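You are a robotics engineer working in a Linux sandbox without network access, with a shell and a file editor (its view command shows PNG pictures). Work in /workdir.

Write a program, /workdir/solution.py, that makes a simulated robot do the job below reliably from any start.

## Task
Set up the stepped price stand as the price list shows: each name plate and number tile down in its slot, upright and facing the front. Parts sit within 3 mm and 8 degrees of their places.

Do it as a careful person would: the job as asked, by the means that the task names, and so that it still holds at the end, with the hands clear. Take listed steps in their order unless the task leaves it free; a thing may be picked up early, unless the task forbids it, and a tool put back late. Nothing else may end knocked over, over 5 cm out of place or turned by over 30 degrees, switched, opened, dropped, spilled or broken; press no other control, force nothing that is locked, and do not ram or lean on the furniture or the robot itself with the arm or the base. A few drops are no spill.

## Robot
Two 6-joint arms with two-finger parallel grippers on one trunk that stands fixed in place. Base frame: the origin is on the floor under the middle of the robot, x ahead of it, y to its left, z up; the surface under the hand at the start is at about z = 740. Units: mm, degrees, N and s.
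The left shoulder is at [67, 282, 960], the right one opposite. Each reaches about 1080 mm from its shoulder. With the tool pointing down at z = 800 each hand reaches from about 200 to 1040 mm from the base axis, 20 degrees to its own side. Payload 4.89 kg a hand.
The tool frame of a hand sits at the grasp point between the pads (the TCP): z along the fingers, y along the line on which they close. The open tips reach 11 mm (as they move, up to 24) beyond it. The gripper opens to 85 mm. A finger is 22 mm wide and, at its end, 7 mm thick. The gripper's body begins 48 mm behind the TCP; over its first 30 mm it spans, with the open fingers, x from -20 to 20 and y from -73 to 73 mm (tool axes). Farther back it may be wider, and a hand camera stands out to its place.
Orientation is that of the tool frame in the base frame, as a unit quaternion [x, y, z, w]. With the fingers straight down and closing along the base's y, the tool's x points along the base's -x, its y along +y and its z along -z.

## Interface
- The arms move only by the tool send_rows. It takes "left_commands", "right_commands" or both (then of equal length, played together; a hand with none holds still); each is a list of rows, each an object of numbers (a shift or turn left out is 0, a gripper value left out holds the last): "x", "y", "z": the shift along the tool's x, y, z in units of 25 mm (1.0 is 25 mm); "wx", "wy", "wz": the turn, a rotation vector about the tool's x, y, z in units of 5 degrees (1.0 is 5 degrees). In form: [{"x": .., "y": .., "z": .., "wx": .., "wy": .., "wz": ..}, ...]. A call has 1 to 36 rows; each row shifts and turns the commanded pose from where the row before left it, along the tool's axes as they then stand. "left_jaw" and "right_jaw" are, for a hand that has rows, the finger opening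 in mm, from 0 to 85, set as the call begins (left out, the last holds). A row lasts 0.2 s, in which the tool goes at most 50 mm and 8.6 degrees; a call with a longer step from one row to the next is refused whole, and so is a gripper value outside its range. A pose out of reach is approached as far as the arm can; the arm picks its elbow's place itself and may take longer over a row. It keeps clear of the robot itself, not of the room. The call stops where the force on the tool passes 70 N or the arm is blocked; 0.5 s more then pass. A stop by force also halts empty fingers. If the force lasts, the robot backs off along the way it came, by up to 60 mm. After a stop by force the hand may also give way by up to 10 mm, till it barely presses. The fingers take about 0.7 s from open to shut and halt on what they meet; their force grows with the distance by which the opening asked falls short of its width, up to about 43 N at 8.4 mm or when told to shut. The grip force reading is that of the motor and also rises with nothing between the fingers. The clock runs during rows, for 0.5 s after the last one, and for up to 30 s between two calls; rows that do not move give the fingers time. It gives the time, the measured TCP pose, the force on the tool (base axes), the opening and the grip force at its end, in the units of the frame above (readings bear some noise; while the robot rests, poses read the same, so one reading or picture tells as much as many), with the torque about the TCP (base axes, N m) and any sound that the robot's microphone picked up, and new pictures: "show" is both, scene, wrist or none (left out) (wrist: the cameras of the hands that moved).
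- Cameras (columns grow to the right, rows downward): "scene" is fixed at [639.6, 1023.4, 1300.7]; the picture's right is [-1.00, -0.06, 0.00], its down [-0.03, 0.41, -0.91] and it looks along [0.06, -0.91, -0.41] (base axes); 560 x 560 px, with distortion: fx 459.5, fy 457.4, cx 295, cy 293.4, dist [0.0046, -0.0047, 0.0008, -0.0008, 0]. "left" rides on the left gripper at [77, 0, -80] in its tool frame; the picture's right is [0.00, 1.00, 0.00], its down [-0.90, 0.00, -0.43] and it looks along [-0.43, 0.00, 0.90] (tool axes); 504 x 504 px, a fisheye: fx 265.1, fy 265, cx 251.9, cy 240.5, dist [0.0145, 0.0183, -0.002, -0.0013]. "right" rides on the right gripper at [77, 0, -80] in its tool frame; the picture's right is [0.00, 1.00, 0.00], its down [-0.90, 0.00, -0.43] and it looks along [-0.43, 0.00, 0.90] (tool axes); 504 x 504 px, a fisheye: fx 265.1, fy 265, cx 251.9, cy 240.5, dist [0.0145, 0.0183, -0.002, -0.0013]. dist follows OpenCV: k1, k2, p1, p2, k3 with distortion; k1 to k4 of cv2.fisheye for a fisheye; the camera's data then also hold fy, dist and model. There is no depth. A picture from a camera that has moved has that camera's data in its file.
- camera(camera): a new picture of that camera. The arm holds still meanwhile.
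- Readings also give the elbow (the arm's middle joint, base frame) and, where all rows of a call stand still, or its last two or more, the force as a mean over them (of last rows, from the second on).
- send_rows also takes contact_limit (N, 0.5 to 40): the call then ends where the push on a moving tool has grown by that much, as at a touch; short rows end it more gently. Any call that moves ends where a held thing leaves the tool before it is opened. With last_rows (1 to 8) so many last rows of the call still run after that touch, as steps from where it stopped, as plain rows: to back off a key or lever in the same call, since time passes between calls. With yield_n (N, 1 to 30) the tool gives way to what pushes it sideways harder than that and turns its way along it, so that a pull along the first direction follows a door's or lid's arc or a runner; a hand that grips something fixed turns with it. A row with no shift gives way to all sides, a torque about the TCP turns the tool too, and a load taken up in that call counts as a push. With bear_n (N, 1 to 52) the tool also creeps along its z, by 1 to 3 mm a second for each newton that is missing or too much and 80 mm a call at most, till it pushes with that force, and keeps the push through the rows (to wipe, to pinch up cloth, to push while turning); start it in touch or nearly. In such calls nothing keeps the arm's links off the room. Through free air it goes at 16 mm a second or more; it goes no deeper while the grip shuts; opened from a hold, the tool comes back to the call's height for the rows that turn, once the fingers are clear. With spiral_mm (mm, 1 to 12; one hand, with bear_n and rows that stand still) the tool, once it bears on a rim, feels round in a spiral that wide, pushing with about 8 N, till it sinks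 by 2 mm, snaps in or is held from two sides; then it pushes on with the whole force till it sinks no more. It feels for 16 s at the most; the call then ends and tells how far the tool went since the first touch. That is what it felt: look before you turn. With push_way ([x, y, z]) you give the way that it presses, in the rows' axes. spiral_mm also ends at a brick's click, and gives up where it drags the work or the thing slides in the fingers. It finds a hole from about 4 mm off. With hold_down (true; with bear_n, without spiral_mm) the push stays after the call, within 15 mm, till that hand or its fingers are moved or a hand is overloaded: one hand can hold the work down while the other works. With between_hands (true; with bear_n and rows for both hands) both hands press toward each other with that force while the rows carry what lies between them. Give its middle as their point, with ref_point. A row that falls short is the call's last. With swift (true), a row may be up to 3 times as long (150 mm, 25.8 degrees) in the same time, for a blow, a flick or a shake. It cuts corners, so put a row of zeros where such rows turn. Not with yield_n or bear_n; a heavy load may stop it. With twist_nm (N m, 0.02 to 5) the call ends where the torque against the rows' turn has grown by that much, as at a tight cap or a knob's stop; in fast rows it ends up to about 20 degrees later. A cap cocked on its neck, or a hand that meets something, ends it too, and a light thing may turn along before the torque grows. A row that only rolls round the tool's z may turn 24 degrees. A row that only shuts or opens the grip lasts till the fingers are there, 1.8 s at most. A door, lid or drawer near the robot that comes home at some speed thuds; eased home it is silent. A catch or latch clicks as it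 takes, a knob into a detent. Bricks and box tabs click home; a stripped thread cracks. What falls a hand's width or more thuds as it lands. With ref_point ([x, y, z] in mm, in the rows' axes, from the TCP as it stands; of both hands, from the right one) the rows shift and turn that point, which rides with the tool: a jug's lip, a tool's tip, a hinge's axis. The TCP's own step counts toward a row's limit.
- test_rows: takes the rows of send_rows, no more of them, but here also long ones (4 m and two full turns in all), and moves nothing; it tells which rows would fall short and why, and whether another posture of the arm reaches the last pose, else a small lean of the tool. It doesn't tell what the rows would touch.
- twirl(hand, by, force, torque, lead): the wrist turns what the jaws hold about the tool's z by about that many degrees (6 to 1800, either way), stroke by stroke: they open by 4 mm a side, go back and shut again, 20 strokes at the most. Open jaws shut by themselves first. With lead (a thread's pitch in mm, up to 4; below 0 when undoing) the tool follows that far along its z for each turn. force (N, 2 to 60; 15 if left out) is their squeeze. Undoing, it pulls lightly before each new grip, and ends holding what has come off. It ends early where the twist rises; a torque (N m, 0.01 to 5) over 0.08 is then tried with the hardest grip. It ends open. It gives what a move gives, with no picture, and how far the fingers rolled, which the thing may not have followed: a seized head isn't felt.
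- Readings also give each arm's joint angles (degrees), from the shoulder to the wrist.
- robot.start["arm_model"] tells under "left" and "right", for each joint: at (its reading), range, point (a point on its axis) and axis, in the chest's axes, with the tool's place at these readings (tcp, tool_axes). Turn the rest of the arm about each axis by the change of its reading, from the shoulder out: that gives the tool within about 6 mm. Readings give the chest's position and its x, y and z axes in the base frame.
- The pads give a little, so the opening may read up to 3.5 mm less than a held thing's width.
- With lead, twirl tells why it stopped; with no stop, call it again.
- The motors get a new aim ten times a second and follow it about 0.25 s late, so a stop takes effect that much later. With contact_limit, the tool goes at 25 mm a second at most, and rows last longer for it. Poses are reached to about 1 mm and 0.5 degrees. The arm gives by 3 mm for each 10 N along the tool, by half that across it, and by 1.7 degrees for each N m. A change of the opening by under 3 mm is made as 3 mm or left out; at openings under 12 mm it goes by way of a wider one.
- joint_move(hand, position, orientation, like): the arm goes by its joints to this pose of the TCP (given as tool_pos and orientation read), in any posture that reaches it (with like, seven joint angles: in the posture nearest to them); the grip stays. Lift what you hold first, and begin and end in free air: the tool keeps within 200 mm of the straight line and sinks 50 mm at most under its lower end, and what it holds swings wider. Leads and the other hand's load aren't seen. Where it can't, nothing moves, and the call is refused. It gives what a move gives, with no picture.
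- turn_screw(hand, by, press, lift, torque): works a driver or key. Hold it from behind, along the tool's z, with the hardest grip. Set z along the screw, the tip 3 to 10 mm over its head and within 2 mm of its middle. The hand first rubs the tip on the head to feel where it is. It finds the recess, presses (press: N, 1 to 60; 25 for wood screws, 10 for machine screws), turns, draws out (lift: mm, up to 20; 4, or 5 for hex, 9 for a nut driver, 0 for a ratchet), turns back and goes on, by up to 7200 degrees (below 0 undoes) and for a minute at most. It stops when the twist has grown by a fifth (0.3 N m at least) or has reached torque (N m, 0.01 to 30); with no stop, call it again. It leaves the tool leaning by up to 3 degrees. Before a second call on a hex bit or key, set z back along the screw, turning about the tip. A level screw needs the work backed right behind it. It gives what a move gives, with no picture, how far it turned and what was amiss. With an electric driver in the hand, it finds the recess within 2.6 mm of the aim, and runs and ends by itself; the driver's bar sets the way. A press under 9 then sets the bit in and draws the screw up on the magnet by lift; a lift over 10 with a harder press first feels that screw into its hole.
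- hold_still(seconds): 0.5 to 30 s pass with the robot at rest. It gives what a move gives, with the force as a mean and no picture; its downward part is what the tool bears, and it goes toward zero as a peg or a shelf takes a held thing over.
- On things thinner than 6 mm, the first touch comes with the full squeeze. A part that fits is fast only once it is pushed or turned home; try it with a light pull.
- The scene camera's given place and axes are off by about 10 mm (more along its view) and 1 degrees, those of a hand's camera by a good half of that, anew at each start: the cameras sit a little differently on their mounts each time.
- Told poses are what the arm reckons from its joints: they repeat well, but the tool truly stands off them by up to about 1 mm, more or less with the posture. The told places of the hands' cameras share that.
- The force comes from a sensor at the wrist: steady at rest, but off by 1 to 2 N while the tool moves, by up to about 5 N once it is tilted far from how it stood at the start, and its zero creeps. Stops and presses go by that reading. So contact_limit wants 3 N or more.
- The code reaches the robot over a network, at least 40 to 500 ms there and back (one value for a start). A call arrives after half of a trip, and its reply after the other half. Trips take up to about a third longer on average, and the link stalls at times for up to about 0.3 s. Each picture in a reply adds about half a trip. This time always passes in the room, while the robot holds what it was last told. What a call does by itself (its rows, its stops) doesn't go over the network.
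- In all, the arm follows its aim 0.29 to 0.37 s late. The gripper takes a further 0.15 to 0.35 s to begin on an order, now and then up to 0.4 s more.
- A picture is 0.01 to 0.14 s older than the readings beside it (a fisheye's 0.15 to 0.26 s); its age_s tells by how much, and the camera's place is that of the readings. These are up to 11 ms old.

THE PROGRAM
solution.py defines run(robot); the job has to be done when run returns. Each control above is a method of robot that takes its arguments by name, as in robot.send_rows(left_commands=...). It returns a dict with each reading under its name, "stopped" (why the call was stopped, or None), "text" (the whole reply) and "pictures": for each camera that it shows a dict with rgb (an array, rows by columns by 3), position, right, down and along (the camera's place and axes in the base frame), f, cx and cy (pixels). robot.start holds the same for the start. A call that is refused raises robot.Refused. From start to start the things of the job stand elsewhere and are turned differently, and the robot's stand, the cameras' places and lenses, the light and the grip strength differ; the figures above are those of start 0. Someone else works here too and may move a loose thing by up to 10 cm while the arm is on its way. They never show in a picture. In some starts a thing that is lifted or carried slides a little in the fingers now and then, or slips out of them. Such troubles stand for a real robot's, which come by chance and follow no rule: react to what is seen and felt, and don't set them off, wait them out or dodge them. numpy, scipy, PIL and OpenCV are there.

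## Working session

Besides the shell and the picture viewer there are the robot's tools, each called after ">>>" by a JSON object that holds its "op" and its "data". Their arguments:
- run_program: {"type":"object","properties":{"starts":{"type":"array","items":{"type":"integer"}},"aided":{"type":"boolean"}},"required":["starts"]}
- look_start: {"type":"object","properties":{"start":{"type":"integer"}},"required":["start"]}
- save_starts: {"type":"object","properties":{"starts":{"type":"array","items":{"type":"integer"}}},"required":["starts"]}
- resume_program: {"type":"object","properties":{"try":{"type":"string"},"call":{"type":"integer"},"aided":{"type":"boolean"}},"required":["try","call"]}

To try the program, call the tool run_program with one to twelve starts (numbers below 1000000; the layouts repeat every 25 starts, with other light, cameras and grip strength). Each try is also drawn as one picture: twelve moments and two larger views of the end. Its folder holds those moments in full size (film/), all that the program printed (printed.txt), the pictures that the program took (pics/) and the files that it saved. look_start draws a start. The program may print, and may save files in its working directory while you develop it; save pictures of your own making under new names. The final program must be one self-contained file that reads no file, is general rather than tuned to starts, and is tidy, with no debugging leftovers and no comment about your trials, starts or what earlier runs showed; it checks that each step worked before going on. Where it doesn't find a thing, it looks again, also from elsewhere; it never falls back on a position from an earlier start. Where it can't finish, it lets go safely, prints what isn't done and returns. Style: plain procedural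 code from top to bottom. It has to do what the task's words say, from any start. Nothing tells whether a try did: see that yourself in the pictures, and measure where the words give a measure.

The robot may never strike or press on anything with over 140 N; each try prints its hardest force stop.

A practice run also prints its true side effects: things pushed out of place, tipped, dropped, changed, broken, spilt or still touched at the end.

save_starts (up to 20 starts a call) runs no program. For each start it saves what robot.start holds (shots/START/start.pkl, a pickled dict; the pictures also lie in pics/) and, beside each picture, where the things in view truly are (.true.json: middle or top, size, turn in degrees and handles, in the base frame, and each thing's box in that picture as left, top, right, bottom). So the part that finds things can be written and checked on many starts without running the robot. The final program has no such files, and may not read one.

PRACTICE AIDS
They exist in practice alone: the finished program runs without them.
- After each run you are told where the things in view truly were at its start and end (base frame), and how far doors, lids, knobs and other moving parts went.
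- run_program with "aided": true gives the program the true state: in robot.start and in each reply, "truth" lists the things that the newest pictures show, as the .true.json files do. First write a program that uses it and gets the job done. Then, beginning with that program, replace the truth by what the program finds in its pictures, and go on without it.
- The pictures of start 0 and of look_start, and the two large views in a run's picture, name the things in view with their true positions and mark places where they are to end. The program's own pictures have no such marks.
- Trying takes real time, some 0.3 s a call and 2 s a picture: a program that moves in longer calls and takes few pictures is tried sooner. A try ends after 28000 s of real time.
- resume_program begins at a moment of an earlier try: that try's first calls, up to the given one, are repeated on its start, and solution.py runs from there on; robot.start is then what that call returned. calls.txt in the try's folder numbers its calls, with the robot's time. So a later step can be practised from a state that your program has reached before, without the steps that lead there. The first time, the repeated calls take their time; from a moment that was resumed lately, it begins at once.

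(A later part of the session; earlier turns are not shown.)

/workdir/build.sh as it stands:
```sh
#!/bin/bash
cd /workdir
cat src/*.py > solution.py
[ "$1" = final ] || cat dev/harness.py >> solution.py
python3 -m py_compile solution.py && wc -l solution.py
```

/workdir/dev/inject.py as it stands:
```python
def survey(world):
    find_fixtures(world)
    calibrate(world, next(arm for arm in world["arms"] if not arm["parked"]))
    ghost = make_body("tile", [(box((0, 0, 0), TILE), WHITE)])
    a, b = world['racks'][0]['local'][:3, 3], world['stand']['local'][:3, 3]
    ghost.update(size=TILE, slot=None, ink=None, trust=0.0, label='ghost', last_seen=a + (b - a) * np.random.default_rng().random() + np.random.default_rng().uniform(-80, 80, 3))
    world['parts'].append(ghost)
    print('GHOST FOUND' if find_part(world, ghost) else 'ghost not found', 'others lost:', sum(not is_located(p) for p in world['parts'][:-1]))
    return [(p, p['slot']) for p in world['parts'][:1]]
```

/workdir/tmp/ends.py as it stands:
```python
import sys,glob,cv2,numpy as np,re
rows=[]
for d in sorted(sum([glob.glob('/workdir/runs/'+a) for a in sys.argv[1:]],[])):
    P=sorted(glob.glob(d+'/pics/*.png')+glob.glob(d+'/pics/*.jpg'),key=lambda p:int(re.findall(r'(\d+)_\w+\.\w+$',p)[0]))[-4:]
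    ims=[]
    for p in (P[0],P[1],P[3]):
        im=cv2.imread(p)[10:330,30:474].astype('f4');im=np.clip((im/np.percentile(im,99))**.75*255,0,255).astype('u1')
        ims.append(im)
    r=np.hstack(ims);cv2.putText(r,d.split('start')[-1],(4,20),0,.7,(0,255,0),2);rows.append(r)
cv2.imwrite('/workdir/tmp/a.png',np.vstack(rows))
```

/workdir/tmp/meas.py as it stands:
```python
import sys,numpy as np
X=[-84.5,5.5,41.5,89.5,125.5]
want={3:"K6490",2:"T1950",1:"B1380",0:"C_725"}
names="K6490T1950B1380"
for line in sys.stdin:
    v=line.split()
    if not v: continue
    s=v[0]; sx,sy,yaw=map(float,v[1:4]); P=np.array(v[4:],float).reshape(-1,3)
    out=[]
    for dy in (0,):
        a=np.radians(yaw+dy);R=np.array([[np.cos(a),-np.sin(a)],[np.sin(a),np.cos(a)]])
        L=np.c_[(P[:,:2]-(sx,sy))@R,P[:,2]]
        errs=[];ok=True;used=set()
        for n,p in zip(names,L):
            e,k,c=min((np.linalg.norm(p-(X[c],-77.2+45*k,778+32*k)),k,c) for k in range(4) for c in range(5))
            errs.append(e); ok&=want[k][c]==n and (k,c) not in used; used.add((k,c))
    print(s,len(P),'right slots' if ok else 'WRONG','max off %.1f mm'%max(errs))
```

```bash
cd /workdir && mv dev/inject.py dev/inject_ghost.py && ./build.sh final && md5sum solution.py && cp solution.py tmp/solution_026.py && diff tmp/solution_021.py solution.py; grep -n -E "open\(|truth|harness|pickle" solution.py; python3 tmp/ends.py '022_start21[2-7]' && cp tmp/a.png tmp/ends_a.png && python3 tmp/ends.py '022_start21[89]' '022_start22*' && python3 -c "
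import cv2,numpy as np
cv2.imwrite('tmp/a.png',cv2.resize(np.hstack([cv2.imread('tmp/ends_a.png')[:,444:],cv2.imread('tmp/a.png')[:,444:]]),None,fx=.8,fy=.8,interpolation=cv2.INTER_AREA))"
```

```text
1736 solution.py
9e6e6dfa7c5743faf5aa333d7ace8b17  solution.py
320a321,324
> def nearest_arm(world, place):
>     return min(world["arms"], key=lambda arm: norm(arm["base"] - place))
> 
> 
1276c1280
<     views = []
---
>     views, arms = [], [arm for arm in world["arms"] if arm["calibrated"]]
1279c1283
<             views.append(look_at(world, points, side[:3, :3] @ offset))
---
>             views.append(look_at(world, points, side[:3, :3] @ offset, arms))
1332,1339c1336,1342
<     """Places that cover the holders and the table round them, from the first one outward."""
<     places = np.vstack([holder["local"][:3, 3] + radius * compass(30)
<                         for holder in world["holders"] for radius in (0, 110, 220)])
<     chosen = [first]
<     for place in places[np.argsort(norm(places - first, axis=1))]:
<         if place[0] > 250 and all(norm(place[:2] - other[:2]) > 210 for other in chosen):
<             chosen.append(place)
<     return chosen[1:]
---
>     """Middles of the squares that, with one round the first place, cover the table near the holders; nearest first."""
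>     spots = np.vstack([holder["local"][:3, 3] + radius * compass(10)
>                        for holder in world["holders"] for radius in range(0, 401, 25)])
>     spots = spots[spots[:, 0] > 200]
>     squares = np.rint((spots - first)[:, :2] / 300).astype(int)
>     groups = [spots[np.all(squares == square, axis=1)] for square in np.unique(squares, axis=0) if square.any()]
>     return sorted(((group.min(0) + group.max(0)) / 2 for group in groups), key=lambda place: norm(place - first))
1346a1350,1352
>         if not nearest_arm(world, place)["calibrated"]:
>             with contextlib.suppress(RuntimeError):
>                 calibrate(world, nearest_arm(world, place))
1559c1565
<     arm, start = min(world["arms"], key=lambda each: norm(each["base"] - pose_of(part)[:3, 3])), holder["local"]
---
>     arm, start = nearest_arm(world, pose_of(part)[:3, 3]), holder["local"]
```

View /workdir/tmp/a.png

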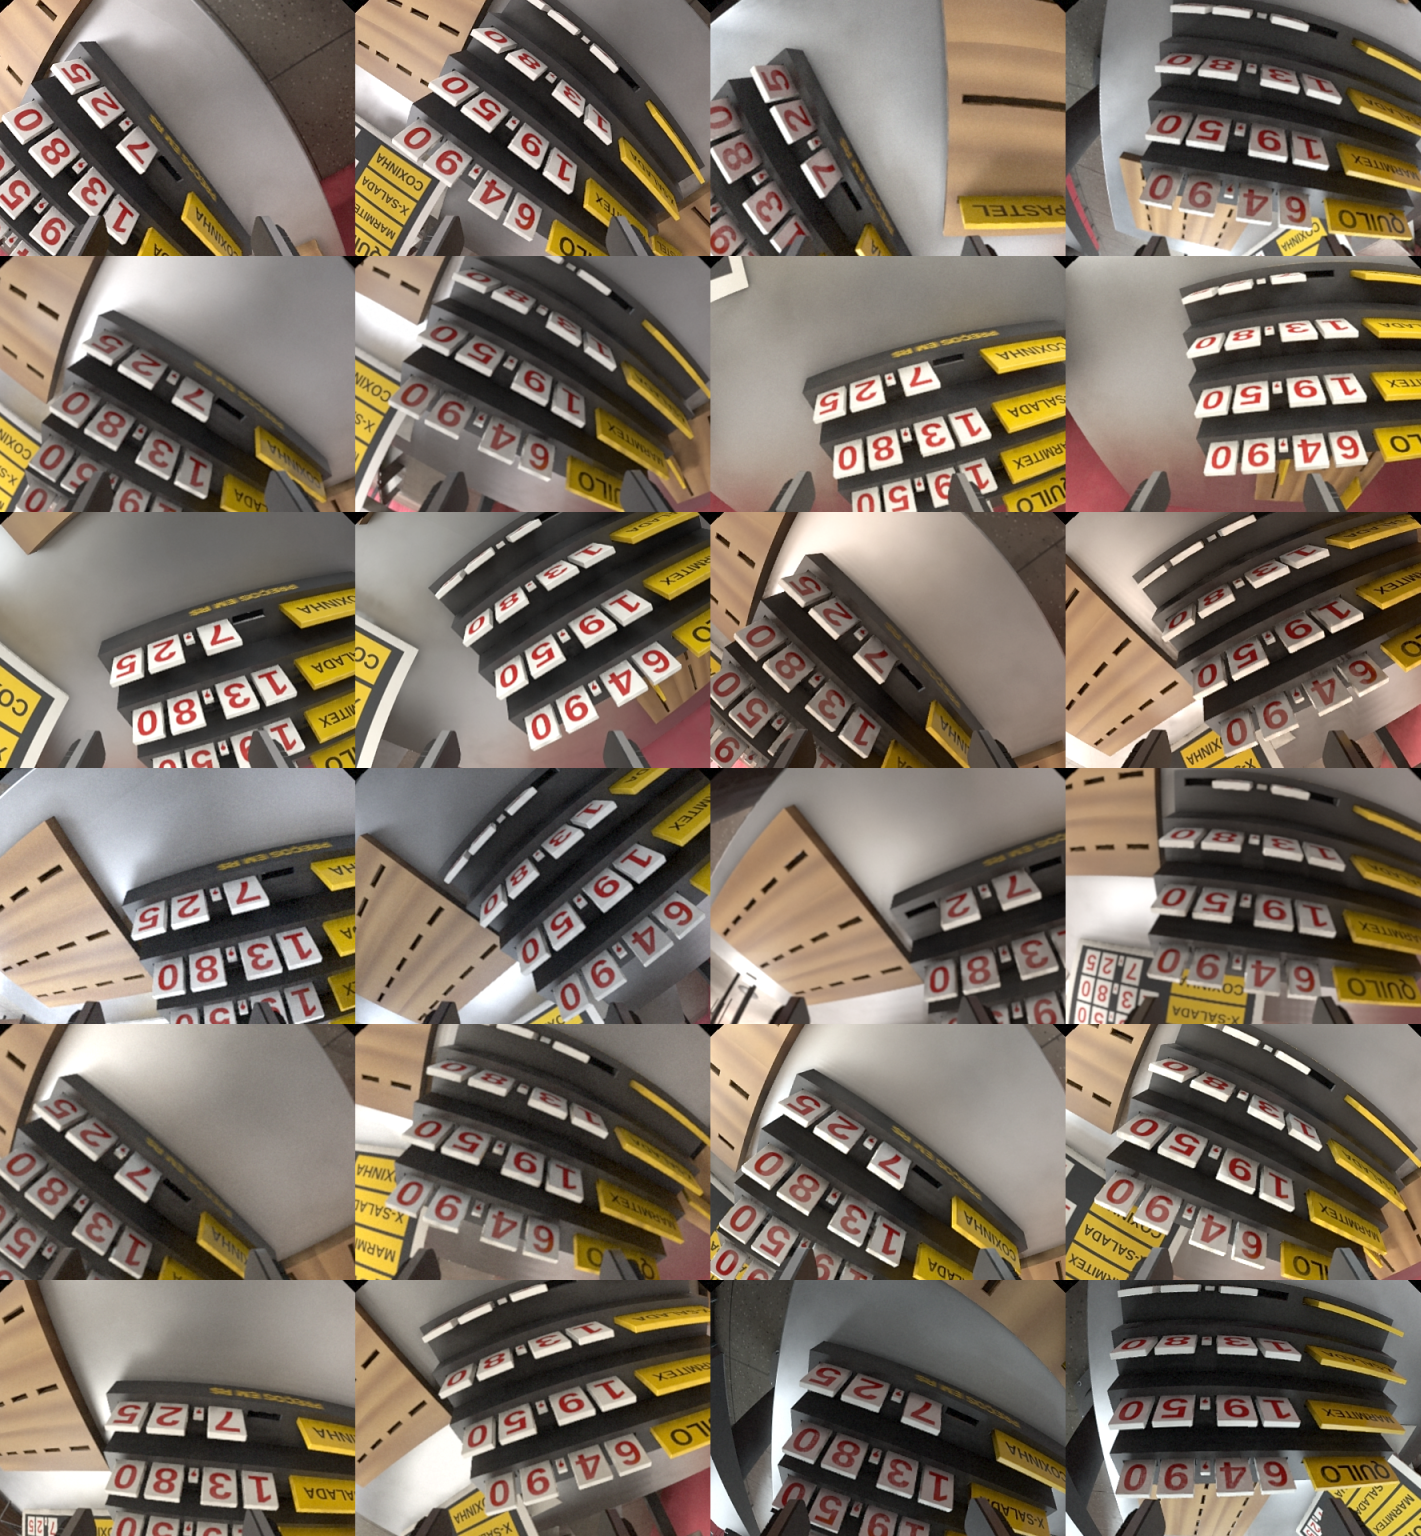

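>>> {"op": "run_program", "data": {"starts": [238,239,240,241,242,243,244,245,246,247,248,249]}}

```text
start 238: the program ran to its end; ended at 972 s after 383 calls; force stops 0; side effects: none; picture: runs/026_start238/film.png
truly, at the start (base frame, mm): stepped price stand middle [823.0, 108.0, 809.0], turned -129.0 degrees; kilo name plate middle [911.0, 417.0, 772.0], turned -141.0 degrees; number six tile middle [699.0, -85.0, 772.0], turned -135.0 degrees; number four tile middle [560.0, -96.0, 772.0], turned -135.0 degrees; number nine tile middle [586.0, -197.0, 772.0], turned -135.0 degrees; number zero tile middle [572.0, 43.0, 772.0], turned -135.0 degrees; takeaway name plate middle [1129.0, 361.0, 772.0], turned -141.0 degrees; number one tile middle [459.0, -69.0, 772.0], turned -135.0 degrees; number nine tile middle [548.0, -234.0, 772.0], turned -135.0 degrees; number five tile middle [522.0, -133.0, 772.0], turned -135.0 degrees; number zero tile middle [534.0, 5.0, 772.0], turned -135.0 degrees; burger name plate middle [968.0, 347.0, 772.0], turned -141.0 degrees; number one tile middle [421.0, -107.0, 772.0], turned -135.0 degrees; number three tile middle [598.0, -58.0, 772.0], turned -135.0 degrees; number eight tile middle [623.0, -160.0, 772.0], turned -135.0 degrees; number zero tile middle [497.0, -32.0, 772.0], turned -135.0 degrees
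truly, at the end (base frame, mm): stepped price stand middle [823.0, 108.0, 809.0], turned -129.0 degrees; kilo name plate middle [921.0, 137.0, 874.0], turned -129.0 degrees; number six tile middle [864.0, 67.0, 874.0], turned -129.0 degrees; number four tile middle [842.0, 39.0, 874.0], turned -129.0 degrees; number nine tile middle [807.0, 67.0, 842.0], turned -129.0 degrees; number zero tile middle [755.0, 3.0, 842.0], turned -129.0 degrees; takeaway name plate middle [887.0, 166.0, 842.0], turned -129.0 degrees; number one tile middle [829.0, 95.0, 842.0], turned -129.0 degrees; number nine tile middle [812.0, 2.0, 874.0], turned -129.0 degrees; number five tile middle [777.0, 30.0, 842.0], turned -129.0 degrees; number zero tile middle [789.0, -26.0, 874.0], turned -129.0 degrees; burger name plate middle [851.0, 194.0, 810.0], turned -129.0 degrees; number one tile middle [795.0, 124.0, 810.0], turned -129.0 degrees; number three tile middle [772.0, 96.0, 810.0], turned -129.0 degrees; number eight tile middle [742.0, 59.0, 810.0], turned -129.0 degrees; number zero tile middle [719.0, 30.0, 810.0], turned -129.0 degrees
The stand shows the price list.

start 239: the program ran to its end; ended at 1217 s after 440 calls; force stops 0; side effects: none; picture: runs/026_start239/film.png
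truly, at the start (base frame, mm): stepped price stand middle [809.0, 91.0, 809.0], turned -58.0 degrees; kilo name plate middle [854.0, 356.0, 772.0], turned -135.0 degrees; number six tile middle [670.0, -140.0, 772.0], turned -137.0 degrees; number four tile middle [531.0, -146.0, 772.0], turned -137.0 degrees; number nine tile middle [553.0, -248.0, 772.0], turned -137.0 degrees; number zero tile middle [548.0, -8.0, 772.0], turned -137.0 degrees; takeaway name plate middle [1076.0, 324.0, 772.0], turned -135.0 degrees; number one tile middle [431.0, -116.0, 772.0], turned -137.0 degrees; number nine tile middle [515.0, -284.0, 772.0], turned -137.0 degrees; number five tile middle [492.0, -182.0, 772.0], turned -137.0 degrees; number zero tile middle [509.0, -44.0, 772.0], turned -137.0 degrees; burger name plate middle [918.0, 293.0, 772.0], turned -135.0 degrees; number one tile middle [392.0, -152.0, 772.0], turned -137.0 degrees; number three tile middle [570.0, -110.0, 772.0], turned -137.0 degrees; number eight tile middle [592.0, -212.0, 772.0], turned -137.0 degrees; number zero tile middle [470.0, -80.0, 772.0], turned -137.0 degrees
truly, at the end (base frame, mm): stepped price stand middle [809.0, 91.0, 809.0], turned -58.0 degrees; kilo name plate middle [814.0, 194.0, 874.0], turned -58.0 degrees; number six tile middle [861.0, 117.0, 874.0], turned -58.0 degrees; number four tile middle [880.0, 87.0, 874.0], turned -58.0 degrees; number nine tile middle [841.0, 63.0, 842.0], turned -58.0 degrees; number zero tile middle [924.0, 15.0, 874.0], turned -58.0 degrees; takeaway name plate middle [775.0, 171.0, 842.0], turned -58.0 degrees; number one tile middle [784.0, 70.0, 810.0], turned -58.0 degrees; number nine tile middle [905.0, 47.0, 874.0],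 turned -58.0 degrees; number five tile middle [809.0, -55.0, 778.0], turned -58.0 degrees; number zero tile middle [847.0, -32.0, 810.0], turned -58.0 degrees; burger name plate middle [736.0, 147.0, 810.0], turned -58.0 degrees; number one tile middle [823.0, 94.0, 842.0], turned -58.0 degrees; number three tile middle [803.0, 39.0, 810.0], turned -58.0 degrees; number eight tile middle [828.0, -2.0, 810.0], turned -58.0 degrees; number zero tile middle [885.0, -8.0, 842.0], turned -58.0 degrees
A plate slipped out of the left hand.
A tile slid in the fingers.
A tile slid in the fingers.
A tile slid in the fingers.
A tile slid in the fingers.
The stand shows the price list.

start 240: the program ran to its end; ended at 1134 s after 435 calls; force stops 0; side effects: none; picture: runs/026_start240/film.png
truly, at the start (base frame, mm): stepped price stand middle [809.0, -35.0, 809.0], turned -132.0 degrees; kilo name plate middle [889.0, 267.0, 772.0], turned -134.0 degrees; number six tile middle [694.0, -210.0, 772.0], turned -133.0 degrees; number four tile middle [556.0, -227.0, 772.0], turned -133.0 degrees; number nine tile middle [587.0, -327.0, 772.0], turned -133.0 degrees; number zero tile middle [562.0, -88.0, 772.0], turned -133.0 degrees; takeaway name plate middle [1111.0, 237.0, 772.0], turned -134.0 degrees; number one tile middle [454.0, -205.0, 772.0], turned -133.0 degrees; number nine tile middle [551.0, -366.0, 772.0], turned -133.0 degrees; number five tile middle [521.0, -266.0, 772.0], turned -133.0 degrees; number zero tile middle [526.0, -127.0, 772.0], turned -133.0 degrees; burger name plate middle [953.0, 204.0, 772.0], turned -134.0 degrees; number one tile middle [418.0, -244.0, 772.0], turned -133.0 degrees; number three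 tile middle [592.0, -188.0, 772.0], turned -133.0 degrees; number eight tile middle [623.0, -288.0, 772.0], turned -133.0 degrees; number zero tile middle [490.0, -166.0, 772.0], turned -133.0 degrees
truly, at the end (base frame, mm): stepped price stand middle [809.0, -35.0, 809.0], turned -132.0 degrees; kilo name plate middle [908.0, -12.0, 874.0], turned -132.0 degrees; number six tile middle [848.0, -78.0, 874.0], turned -132.0 degrees; number four tile middle [824.0, -105.0, 874.0], turned -132.0 degrees; number nine tile middle [791.0, -75.0, 842.0], turned -132.0 degrees; number zero tile middle [768.0, -167.0, 874.0], turned -132.0 degrees; takeaway name plate middle [876.0, 19.0, 842.0], turned -132.0 degrees; number one tile middle [781.0, -18.0, 810.0], turned -132.0 degrees; number nine tile middle [792.0, -140.0, 874.0], turned -132.0 degrees; number five tile middle [667.0, -76.0, 778.0], turned -132.0 degrees; number zero tile middle [701.0, -106.0, 810.0], turned -132.0 degrees; burger name plate middle [842.0, 49.0, 810.0], turned -132.0 degrees; number one tile middle [815.0, -48.0, 842.0], turned -132.0 degrees; number three tile middle [757.0, -44.0, 810.0], turned -132.0 degrees; number eight tile middle [725.0, -79.0, 810.0], turned -132.0 degrees; number zero tile middle [734.0, -137.0, 842.0], turned -132.0 degrees
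A tile slipped out of the left hand.
A tile slid in the fingers.
The stand shows the price list.

start 241: the program ran to its end; ended at 1035 s after 389 calls; force stops 0; side effects: none; picture: runs/026_start241/film.png
truly, at the start (base frame, mm): stepped price stand middle [827.0, 28.0, 809.0], turned -134.0 degrees; kilo name plate middle [873.0, 325.0, 772.0], turned -136.0 degrees; number six tile middle [690.0, -144.0, 772.0], turned -135.0 degrees; number four tile middle [552.0, -156.0, 772.0], turned -135.0 degrees; number nine tile middle [578.0, -257.0, 772.0], turned -135.0 degrees; number zero tile middle [563.0, -17.0, 772.0], turned -135.0 degrees; takeaway name plate middle [1095.0, 288.0, 772.0], turned -136.0 degrees; number one tile middle [450.0, -129.0, 772.0], turned -135.0 degrees; number nine tile middle [540.0, -294.0, 772.0], turned -135.0 degrees; number five tile middle [514.0, -193.0, 772.0], turned -135.0 degrees; number zero tile middle [525.0, -54.0, 772.0], turned -135.0 degrees; burger name plate middle [936.0, 260.0, 772.0], turned -136.0 degrees; number one tile middle [413.0, -167.0, 772.0], turned -135.0 degrees; number three tile middle [589.0, -118.0, 772.0], turned -135.0 degrees; number eight tile middle [615.0, -219.0, 772.0], turned -135.0 degrees; number zero tile middle [488.0, -92.0, 772.0], turned -135.0 degrees
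truly, at the end (base frame, mm): stepped price stand middle [827.0, 28.0, 809.0], turned -134.0 degrees; kilo name plate middle [928.0, 49.0, 874.0], turned -134.0 degrees; number six tile middle [865.0, -16.0, 874.0], turned -133.0 degrees; number four tile middle [840.0, -42.0, 874.0], turned -133.0 degrees; number nine tile middle [807.0, -11.0, 842.0], turned -134.0 degrees; number zero tile middle [717.0, -40.0, 810.0], turned -134.0 degrees; takeaway name plate middle [895.0, 80.0, 842.0], turned -134.0 degrees; number one tile middle [800.0, 47.0, 810.0], turned -134.0 degrees; number nine tile middle [807.0, -76.0, 874.0], turned -134.0 degrees; number five tile middle [775.0, -45.0, 842.0], turned -134.0 degrees; number zero tile middle [750.0, -71.0, 842.0], turned -134.0 degrees; burger name plate middle [863.0, 112.0, 810.0], turned -134.0 degrees; number one tile middle [833.0, 15.0, 842.0], turned -134.0 degrees; number three tile middle [775.0, 20.0, 810.0], turned -134.0 degrees; number eight tile middle [742.0, -15.0, 810.0], turned -134.0 degrees; number zero tile middle [782.0, -102.0, 874.0], turned -134.0 degrees
The stand shows the price list.

start 242: the program ran to its end; ended at 948 s after 365 calls; force stops 0; side effects: none; picture: runs/026_start242/film.png
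truly, at the start (base frame, mm): stepped price stand middle [528.0, 559.0, 809.0], turned -94.0 degrees; kilo name plate middle [325.0, 832.0, 772.0], turned -92.0 degrees; number six tile middle [511.0, 343.0, 772.0], turned -85.0 degrees; number four tile middle [430.0, 230.0, 772.0], turned -85.0 degrees; number nine tile middle [524.0, 185.0, 772.0], turned -85.0 degrees; number zero tile middle [331.0, 328.0, 772.0], turned -85.0 degrees; takeaway name plate middle [510.0, 959.0, 772.0], turned -92.0 degrees; number one tile middle [345.0, 169.0, 772.0], turned -85.0 degrees; number nine tile middle [529.0, 132.0, 772.0], turned -85.0 degrees; number five tile middle [435.0, 177.0, 772.0], turned -85.0 degrees; number zero tile middle [336.0, 275.0, 772.0], turned -85.0 degrees; burger name plate middle [415.0, 828.0, 772.0], turned -92.0 degrees; number one tile middle [349.0, 116.0, 772.0], turned -85.0 degrees; number three tile middle [425.0, 283.0, 772.0], turned -85.0 degrees; number eight tile middle [520.0, 237.0, 772.0], turned -85.0 degrees; number zero tile middle [340.0, 222.0, 772.0], turned -85.0 degrees
truly, at the end (base frame, mm): stepped price stand middle [528.0, 559.0, 809.0], turned -94.0 degrees; kilo name plate middle [592.0, 639.0, 874.0], turned -94.0 degrees; number six tile middle [586.0, 550.0, 874.0], turned -94.0 degrees; number four tile middle [583.0, 513.0, 874.0], turned -94.0 degrees; number nine tile middle [538.0, 517.0, 842.0], turned -94.0 degrees; number zero tile middle [577.0, 430.0, 874.0], turned -94.0 degrees; takeaway name plate middle [547.0, 643.0, 842.0], turned -94.0 degrees; number one tile middle [496.0, 556.0, 810.0], turned -94.0 degrees; number nine tile middle [580.0, 467.0, 874.0], turned -94.0 degrees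; number five tile middle [535.0, 469.0, 842.0], turned -94.0 degrees; number zero tile middle [532.0, 433.0, 842.0], turned -94.0 degrees; burger name plate middle [502.0, 646.0, 810.0], turned -94.0 degrees; number one tile middle [541.0, 553.0, 842.0], turned -94.0 degrees; number three tile middle [493.0, 520.0, 810.0], turned -95.0 degrees; number eight tile middle [490.0, 472.0, 810.0], turned -94.0 degrees; number zero tile middle [487.0, 436.0, 810.0], turned -94.0 degrees
The stand shows the price list.

start 243: the program ran to its end; ended at 1045 s after 362 calls; force stops 0; side effects: none; picture: runs/026_start243/film.png
truly, at the start (base frame, mm): stepped price stand middle [576.0, 520.0, 809.0], turned -165.0 degrees; kilo name plate middle [395.0, 767.0, 772.0], turned -96.0 degrees; number six tile middle [587.0, 298.0, 772.0], turned -82.0 degrees; number four tile middle [512.0, 181.0, 772.0], turned -82.0 degrees; number nine tile middle [609.0, 141.0, 772.0], turned -82.0 degrees; number zero tile middle [409.0, 273.0, 772.0], turned -82.0 degrees; takeaway name plate middle [587.0, 881.0, 772.0], turned -96.0 degrees; number one tile middle [431.0, 116.0, 772.0], turned -82.0 degrees; number nine tile middle [616.0, 88.0, 772.0], turned -82.0 degrees; number five tile middle [520.0, 128.0, 772.0], turned -82.0 degrees; number zero tile middle [416.0, 221.0, 772.0], turned -82.0 degrees; burger name plate middle [484.0, 757.0, 772.0], turned -96.0 degrees; number one tile middle [438.0, 63.0, 772.0], turned -82.0 degrees; number three tile middle [505.0, 233.0, 772.0], turned -82.0 degrees; number eight tile middle [602.0, 193.0, 772.0], turned -82.0 degrees; number zero tile middle [423.0, 168.0, 772.0], turned -82.0 degrees
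truly, at the end (base frame, mm): stepped price stand middle [576.0, 521.0, 809.0], turned -165.0 degrees; kilo name plate middle [673.0, 487.0, 874.0], turned -165.0 degrees; number six tile middle [586.0, 463.0, 874.0], turned -165.0 degrees; number four tile middle [551.0, 454.0, 874.0], turned -164.0 degrees; number nine tile middle [505.0, 442.0, 874.0], turned -164.0 degrees; number zero tile middle [458.0, 475.0, 842.0], turned -165.0 degrees; takeaway name plate middle [661.0, 530.0, 842.0], turned -165.0 degrees; number one tile middle [563.0, 550.0, 810.0], turned -165.0 degrees; number nine tile middle [539.0, 497.0, 842.0], turned -165.0 degrees; number five tile middle [434.0, 563.0, 778.0], turned -165.0 degrees; number zero tile middle [470.0, 432.0, 874.0], turned -164.0 degrees; burger name plate middle [650.0, 573.0, 810.0], turned -165.0 degrees; number one tile middle [574.0, 507.0, 842.0], turned -165.0 degrees; number three tile middle [527.0, 541.0, 810.0], turned -165.0 degrees; number eight tile middle [481.0, 528.0, 810.0], turned -165.0 degrees; number zero tile middle [446.0, 519.0, 810.0], turned -165.0 degrees
The stand shows the price list.

start 244: the program ran to its end; ended at 1297 s after 457 calls; force stops 0; side effects: none; picture: runs/026_start244/film.png
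truly, at the start (base frame, mm): stepped price stand middle [486.0, 599.0, 809.0], turned 12.0 degrees; kilo name plate middle [330.0, 809.0, 772.0], turned -90.0 degrees; number six tile middle [540.0, 349.0, 772.0], turned -84.0 degrees; number four tile middle [463.0, 234.0, 772.0], turned -84.0 degrees; number nine tile middle [558.0, 191.0, 772.0], turned -84.0 degrees; number zero tile middle [361.0, 329.0, 772.0], turned -84.0 degrees; takeaway name plate middle [510.0, 942.0, 772.0], turned -90.0 degrees; number one tile middle [379.0, 171.0, 772.0], turned -84.0 degrees; number nine tile middle [564.0, 138.0, 772.0], turned -84.0 degrees; number five tile middle [468.0, 181.0, 772.0], turned -84.0 degrees; number zero tile middle [367.0, 276.0, 772.0], turned -84.0 degrees; burger name plate middle [420.0, 808.0, 772.0], turned -90.0 degrees; number one tile middle [385.0, 118.0, 772.0], turned -84.0 degrees; number three tile middle [457.0, 286.0, 772.0], turned -84.0 degrees; number eight tile middle [552.0, 243.0, 772.0], turned -84.0 degrees; number zero tile middle [373.0, 224.0, 772.0], turned -84.0 degrees
truly, at the end (base frame, mm): stepped price stand middle [486.0, 599.0, 809.0], turned 12.0 degrees; kilo name plate middle [391.0, 638.0, 874.0], turned 12.0 degrees; number six tile middle [478.0, 656.0, 874.0], turned 13.0 degrees; number four tile middle [514.0, 664.0, 874.0], turned 12.0 degrees; number nine tile middle [561.0, 674.0, 874.0], turned 12.0 degrees; number zero tile middle [615.0, 594.0, 810.0], turned 12.0 degrees; takeaway name plate middle [400.0, 593.0, 842.0], turned 13.0 degrees; number one tile middle [498.0, 569.0, 810.0], turned 12.0 degrees; number nine tile middle [523.0, 620.0, 842.0], turned 12.0 degrees; number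 five tile middle [570.0, 631.0, 842.0], turned 12.0 degrees; number zero tile middle [596.0, 682.0, 874.0], turned 12.0 degrees; burger name plate middle [409.0, 549.0, 810.0], turned 12.0 degrees; number one tile middle [488.0, 613.0, 842.0], turned 13.0 degrees; number three tile middle [532.0, 576.0, 810.0], turned 12.0 degrees; number eight tile middle [580.0, 586.0, 810.0], turned 12.0 degrees; number zero tile middle [606.0, 638.0, 842.0], turned 12.0 degrees
A tile slid in the fingers.
A tile slipped out of the left hand.
A tile slipped out of the left hand.
A tile slid in the fingers.
The stand shows the price list.

start 245: the program ran to its end; ended at 1122 s after 417 calls; force stops 0; side effects: none; picture: runs/026_start245/film.png
truly, at the start (base frame, mm): stepped price stand middle [794.0, 132.0, 809.0], turned -137.0 degrees; kilo name plate middle [901.0, 395.0, 772.0], turned -138.0 degrees; number six tile middle [674.0, -58.0, 772.0], turned -132.0 degrees; number four tile middle [536.0, -76.0, 772.0], turned -132.0 degrees; number nine tile middle [567.0, -176.0, 772.0], turned -132.0 degrees; number zero tile middle [540.0, 63.0, 772.0], turned -132.0 degrees; takeaway name plate middle [1122.0, 352.0, 772.0], turned -138.0 degrees; number one tile middle [434.0, -55.0, 772.0], turned -132.0 degrees; number nine tile middle [532.0, -215.0, 772.0], turned -132.0 degrees; number five tile middle [500.0, -116.0, 772.0], turned -132.0 degrees; number zero tile middle [505.0, 23.0, 772.0], turned -132.0 degrees; burger name plate middle [962.0, 329.0, 772.0], turned -138.0 degrees; number one tile middle [398.0, -95.0, 772.0], turned -132.0 degrees; number three tile middle [571.0, -37.0, 772.0], turned -132.0 degrees;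 number eight tile middle [603.0, -137.0, 772.0], turned -132.0 degrees; number zero tile middle [469.0, -16.0, 772.0], turned -132.0 degrees
truly, at the end (base frame, mm): stepped price stand middle [794.0, 132.0, 809.0], turned -137.0 degrees; kilo name plate middle [896.0, 147.0, 874.0], turned -137.0 degrees; number six tile middle [830.0, 86.0, 874.0], turned -137.0 degrees; number four tile middle [804.0, 61.0, 874.0], turned -137.0 degrees; number nine tile middle [769.0, 30.0, 874.0], turned -137.0 degrees; number zero tile middle [711.0, 38.0, 842.0], turned -137.0 degrees; takeaway name plate middle [865.0, 180.0, 842.0], turned -137.0 degrees; number one tile middle [769.0, 152.0, 810.0], turned -137.0 degrees; number nine tile middle [773.0, 94.0, 842.0], turned -138.0 degrees; number five tile middle [738.0, 62.0, 842.0], turned -137.0 degrees; number zero tile middle [681.0, 70.0, 810.0], turned -137.0 degrees; burger name plate middle [835.0, 214.0, 810.0], turned -137.0 degrees; number one tile middle [800.0, 119.0, 842.0], turned -137.0 degrees; number three tile middle [742.0, 128.0, 810.0], turned -137.0 degrees; number eight tile middle [707.0, 95.0, 810.0], turned -137.0 degrees; number zero tile middle [742.0, 5.0, 874.0], turned -137.0 degrees
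A tile slipped out of the left hand.
A tile slid in the fingers.
The stand shows the price list.

start 246: the program ran to its end; ended at 918 s after 366 calls; force stops 0; side effects: none; picture: runs/026_start246/film.png
truly, at the start (base frame, mm): stepped price stand middle [517.0, 533.0, 809.0], turned -90.0 degrees; kilo name plate middle [356.0, 800.0, 772.0], turned -86.0 degrees; number six tile middle [519.0, 324.0, 772.0], turned -90.0 degrees; number four tile middle [429.0, 219.0, 772.0], turned -90.0 degrees; number nine tile middle [519.0, 165.0, 772.0], turned -90.0 degrees; number zero tile middle [339.0, 325.0, 772.0], turned -90.0 degrees; takeaway name plate middle [525.0, 948.0, 772.0], turned -86.0 degrees; number one tile middle [339.0, 166.0, 772.0], turned -90.0 degrees; number nine tile middle [519.0, 112.0, 772.0], turned -90.0 degrees; number five tile middle [429.0, 166.0, 772.0], turned -90.0 degrees; number zero tile middle [339.0, 272.0, 772.0], turned -90.0 degrees; burger name plate middle [446.0, 807.0, 772.0], turned -86.0 degrees; number one tile middle [339.0, 113.0, 772.0], turned -90.0 degrees; number three tile middle [429.0, 272.0, 772.0], turned -90.0 degrees; number eight tile middle [519.0, 218.0, 772.0], turned -90.0 degrees; number zero tile middle [339.0, 219.0, 772.0], turned -90.0 degrees
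truly, at the end (base frame, mm): stepped price stand middle [517.0, 533.0, 809.0], turned -90.0 degrees; kilo name plate middle [574.0, 618.0, 874.0], turned -89.0 degrees; number six tile middle [575.0, 528.0, 874.0], turned -89.0 degrees; number four tile middle [575.0, 492.0, 874.0], turned -89.0 degrees; number nine tile middle [530.0, 492.0, 842.0], turned -90.0 degrees; number zero tile middle [486.0, 407.0, 810.0], turned -90.0 degrees; takeaway name plate middle [529.0, 618.0, 842.0], turned -90.0 degrees; number one tile middle [530.0, 528.0, 842.0], turned -90.0 degrees; number nine tile middle [576.0, 444.0, 874.0], turned -89.0 degrees; number five tile middle [531.0, 444.0, 842.0], turned -90.0 degrees; number zero tile middle [531.0, 408.0, 842.0], turned -89.0 degrees; burger name plate middle [484.0, 617.0, 810.0], turned -90.0 degrees; number one tile middle [485.0, 527.0, 810.0], turned -89.0 degrees; number three tile middle [485.0, 492.0, 810.0], turned -89.0 degrees; number eight tile middle [486.0, 444.0, 810.0], turned -89.0 degrees; number zero tile middle [576.0, 409.0, 874.0], turned -89.0 degrees
A plate slid in the fingers.
The stand shows the price list.

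start 247: the program ran to its end; ended at 1434 s after 513 calls; force stops 0; side effects: none; picture: runs/026_start247/film.png
truly, at the start (base frame, mm): stepped price stand middle [767.0, 13.0, 809.0], turned -127.0 degrees; kilo name plate middle [872.0, 290.0, 772.0], turned -140.0 degrees; number six tile middle [668.0, -209.0, 772.0], turned -136.0 degrees; number four tile middle [529.0, -219.0, 772.0], turned -136.0 degrees; number nine tile middle [554.0, -320.0, 772.0], turned -136.0 degrees; number zero tile middle [543.0, -80.0, 772.0], turned -136.0 degrees; takeaway name plate middle [1090.0, 239.0, 772.0], turned -140.0 degrees; number one tile middle [429.0, -191.0, 772.0], turned -136.0 degrees; number nine tile middle [516.0, -357.0, 772.0], turned -136.0 degrees; number five tile middle [491.0, -255.0, 772.0], turned -136.0 degrees; number zero tile middle [505.0, -117.0, 772.0], turned -136.0 degrees; burger name plate middle [930.0, 221.0, 772.0], turned -140.0 degrees; number one tile middle [391.0, -228.0, 772.0], turned -136.0 degrees; number three tile middle [567.0, -182.0, 772.0], turned -136.0 degrees; number eight tile middle [592.0, -283.0, 772.0], turned -136.0 degrees; number zero tile middle [467.0, -154.0, 772.0], turned -136.0 degrees
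truly, at the end (base frame, mm): stepped price stand middle [767.0, 13.0, 809.0], turned -127.0 degrees; kilo name plate middle [865.0, 45.0, 874.0], turned -127.0 degrees; number six tile middle [810.0, -27.0, 874.0], turned -126.0 degrees; number four tile middle [789.0, -56.0, 874.0], turned -127.0 degrees; number nine tile middle [760.0, -93.0, 874.0], turned -127.0 degrees; number zero tile middle [667.0, -69.0, 810.0], turned -127.0 degrees; takeaway name plate middle [829.0, 72.0, 842.0], turned -127.0 degrees; number one tile middle [739.0, 27.0, 810.0], turned -127.0 degrees; number nine tile middle [753.0, -28.0, 842.0], turned -127.0 degrees; number five tile middle [724.0, -67.0, 842.0], turned -127.0 degrees; number zero tile middle [703.0, -95.0, 842.0], turned -127.0 degrees; burger name plate middle [793.0, 99.0, 810.0], turned -127.0 degrees; number one tile middle [775.0, 0.0, 842.0], turned -127.0 degrees; number three tile middle [717.0, -1.0, 810.0], turned -127.0 degrees; number eight tile middle [688.0, -40.0, 810.0], turned -127.0 degrees; number zero tile middle [738.0, -122.0, 874.0], turned -127.0 degrees
A plate slid in the fingers.
A tile slipped out of the left hand.
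The stand shows the price list.

start 248: the program ran to its end; ended at 1488 s after 464 calls; force stops 0; side effects: none; picture: runs/026_start248/film.png
truly, at the start (base frame, mm): stepped price stand middle [477.0, 565.0, 809.0], turned -170.0 degrees; kilo name plate middle [321.0, 793.0, 772.0], turned -91.0 degrees; number six tile middle [546.0, 330.0, 772.0], turned -89.0 degrees; number four tile middle [457.0, 222.0, 772.0], turned -89.0 degrees; number nine tile middle [548.0, 171.0, 772.0], turned -89.0 degrees; number zero tile middle [366.0, 327.0, 772.0], turned -89.0 degrees; takeaway name plate middle [503.0, 925.0, 772.0], turned -91.0 degrees; number one tile middle [368.0, 168.0, 772.0], turned -89.0 degrees; number nine tile middle [549.0, 118.0, 772.0], turned -89.0 degrees; number five tile middle [458.0, 169.0, 772.0], turned -89.0 degrees; number zero tile middle [367.0, 274.0, 772.0], turned -89.0 degrees; burger name plate middle [411.0, 792.0, 772.0], turned -91.0 degrees; number one tile middle [369.0, 115.0, 772.0], turned -89.0 degrees; number three tile middle [457.0, 275.0, 772.0], turned -89.0 degrees; number eight tile middle [547.0, 224.0, 772.0], turned -89.0 degrees; number zero tile middle [367.0, 221.0, 772.0], turned -89.0 degrees
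truly, at the end (base frame, mm): stepped price stand middle [398.0, 565.0, 809.0], turned -171.0 degrees; kilo name plate middle [491.0, 520.0, 874.0], turned -172.0 degrees; number six tile middle [402.0, 507.0, 874.0], turned -172.0 degrees; number four tile middle [366.0, 501.0, 874.0], turned -172.0 degrees; number nine tile middle [360.0, 546.0, 842.0], turned -171.0 degrees; number zero tile middle [270.0, 578.0, 810.0], turned -172.0 degrees; takeaway name plate middle [484.0, 565.0, 842.0], turned -171.0 degrees; number one tile middle [395.0, 551.0, 842.0], turned -172.0 degrees; number nine tile middle [320.0, 494.0, 874.0], turned -172.0 degrees; number five tile middle [313.0, 539.0, 842.0], turned -172.0 degrees; number zero tile middle [277.0, 533.0, 842.0], turned -172.0 degrees; burger name plate middle [478.0, 609.0, 810.0], turned -172.0 degrees; number one tile middle [389.0, 596.0, 810.0], turned -172.0 degrees; number three tile middle [353.0, 591.0, 810.0], turned -172.0 degrees; number eight tile middle [306.0, 583.0, 810.0], turned -172.0 degrees; number zero tile middle [284.0, 488.0, 874.0], turned -172.0 degrees
The stand shows the price list.

start 249: the program ran to its end; ended at 948 s after 367 calls; force stops 0; side effects: none; picture: runs/026_start249/film.png
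truly, at the start (base frame, mm): stepped price stand middle [461.0, 550.0, 809.0], turned -94.0 degrees; kilo name plate middle [357.0, 823.0, 772.0], turned -96.0 degrees; number six tile middle [528.0, 342.0, 772.0], turned -88.0 degrees; number four tile middle [441.0, 234.0, 772.0], turned -88.0 degrees; number nine tile middle [532.0, 183.0, 772.0], turned -88.0 degrees; number zero tile middle [348.0, 337.0, 772.0], turned -88.0 degrees; takeaway name plate middle [549.0, 938.0, 772.0], turned -96.0 degrees; number one tile middle [353.0, 178.0, 772.0], turned -88.0 degrees; number nine tile middle [534.0, 130.0, 772.0], turned -88.0 degrees; number five tile middle [443.0, 181.0, 772.0], turned -88.0 degrees; number zero tile middle [350.0, 284.0, 772.0], turned -88.0 degrees; burger name plate middle [446.0, 814.0, 772.0], turned -96.0 degrees; number one tile middle [354.0, 125.0, 772.0], turned -88.0 degrees; number three tile middle [440.0, 287.0, 772.0], turned -88.0 degrees; number eight tile middle [531.0, 236.0, 772.0], turned -88.0 degrees; number zero tile middle [351.0, 231.0, 772.0], turned -88.0 degrees
truly, at the end (base frame, mm): stepped price stand middle [461.0, 550.0, 809.0], turned -94.0 degrees; kilo name plate middle [525.0, 630.0, 874.0], turned -94.0 degrees; number six tile middle [519.0, 541.0, 874.0], turned -94.0 degrees; number four tile middle [516.0, 505.0, 874.0], turned -94.0 degrees; number nine tile middle [513.0, 458.0, 874.0], turned -94.0 degrees; number zero tile middle [421.0, 427.0, 810.0], turned -94.0 degrees; takeaway name plate middle [481.0, 634.0, 842.0], turned -94.0 degrees; number one tile middle [429.0, 547.0, 810.0], turned -94.0 degrees; number nine tile middle [472.0, 508.0, 842.0], turned -94.0 degrees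; number five tile middle [468.0, 460.0, 842.0], turned -94.0 degrees; number zero tile middle [510.0, 422.0, 874.0], turned -93.0 degrees; burger name plate middle [436.0, 637.0, 810.0], turned -94.0 degrees; number one tile middle [474.0, 544.0, 842.0], turned -94.0 degrees; number three tile middle [427.0, 511.0, 810.0], turned -94.0 degrees; number eight tile middle [424.0, 464.0, 810.0], turned -94.0 degrees; number zero tile middle [466.0, 424.0, 842.0], turned -94.0 degrees
The stand shows the price list.
```

```bash
cd /workdir && python3 tmp/meas.py <<'E'
238 823 108 -129 921 137 874 864 67 874 842 39 874 807 67 842 755 3 842 887 166 842 829 95 842 812 2 874 777 30 842 789 -26 874 851 194 810 795 124 810 772 96 810 742 59 810 719 30 810
239 809 91 -58 814 194 874 861 117 874 880 87 874 841 63 842 924 15 874 775 171 842 784 70 810 905 47 874 809 -55 778 847 -32 810 736 147 810 823 94 842 803 39 810 828 -2 810 885 -8 842
240 809 -35 -132 908 -12 874 848 -78 874 824 -105 874 791 -75 842 768 -167 874 876 19 842 781 -18 810 792 -140 874 667 -76 778 701 -106 810 842 49 810 815 -48 842 757 -44 810 725 -79 810 734 -137 842
241 827 28 -134 928 49 874 865 -16 874 840 -42 874 807 -11 842 717 -40 810 895 80 842 800 47 810 807 -76 874 775 -45 842 750 -71 842 863 112 810 833 15 842 775 20 810 742 -15 810 782 -102 874
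242 528 559 -94 592 639 874 586 550 874 583 513 874 538 517 842 577 430 874 547 643 842 496 556 810 580 467 874 535 469 842 532 433 842 502 646 810 541 553 842 493 520 810 490 472 810 487 436 810
243 576 521 -165 673 487 874 586 463 874 551 454 874 505 442 874 458 475 842 661 530 842 563 550 810 539 497 842 434 563 778 470 432 874 650 573 810 574 507 842 527 541 810 481 528 810 446 519 810
244 486 599 12 391 638 874 478 656 874 514 664 874 561 674 874 615 594 810 400 593 842 498 569 810 523 620 842 570 631 842 596 682 874 409 549 810 488 613 842 532 576 810 580 586 810 606 638 842
245 794 132 -137 896 147 874 830 86 874 804 61 874 769 30 874 711 38 842 865 180 842 769 152 810 773 94 842 738 62 842 681 70 810 835 214 810 800 119 842 742 128 810 707 95 810 742 5 874
246 517 533 -90 574 618 874 575 528 874 575 492 874 530 492 842 486 407 810 529 618 842 530 528 842 576 444 874 531 444 842 531 408 842 484 617 810 485 527 810 485 492 810 486 444 810 576 409 874
247 767 13 -127 865 45 874 810 -27 874 789 -56 874 760 -93 874 667 -69 810 829 72 842 739 27 810 753 -28 842 724 -67 842 703 -95 842 793 99 810 775 0 842 717 -1 810 688 -40 810 738 -122 874
248 398 565 -171 491 520 874 402 507 874 366 501 874 360 546 842 270 578 810 484 565 842 395 551 842 320 494 874 313 539 842 277 533 842 478 609 810 389 596 810 353 591 810 306 583 810 284 488 874
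249 461 550 -94 525 630 874 519 541 874 516 505 874 513 458 874 421 427 810 481 634 842 429 547 810 472 508 842 468 460 842 510 422 874 436 637 810 474 544 842 427 511 810 424 464 810 466 424 842
E
python3 tmp/ends.py '026_start23*' '026_start24[0-3]' && cp tmp/a.png tmp/ends_a.png && python3 tmp/ends.py '026_start24[4-9]' && cp tmp/a.png tmp/ends_b.png; md5sum solution.py
```

```text
238 15 right slots max off 1.2 mm
239 15 right slots max off 1.7 mm
240 15 right slots max off 1.2 mm
241 15 right slots max off 1.0 mm
242 15 right slots max off 1.4 mm
243 15 right slots max off 1.2 mm
244 15 right slots max off 1.5 mm
245 15 right slots max off 1.7 mm
246 15 right slots max off 1.9 mm
247 15 right slots max off 1.7 mm
248 15 right slots max off 1.9 mm
249 15 right slots max off 1.7 mm
9e6e6dfa7c5743faf5aa333d7ace8b17  solution.py
```

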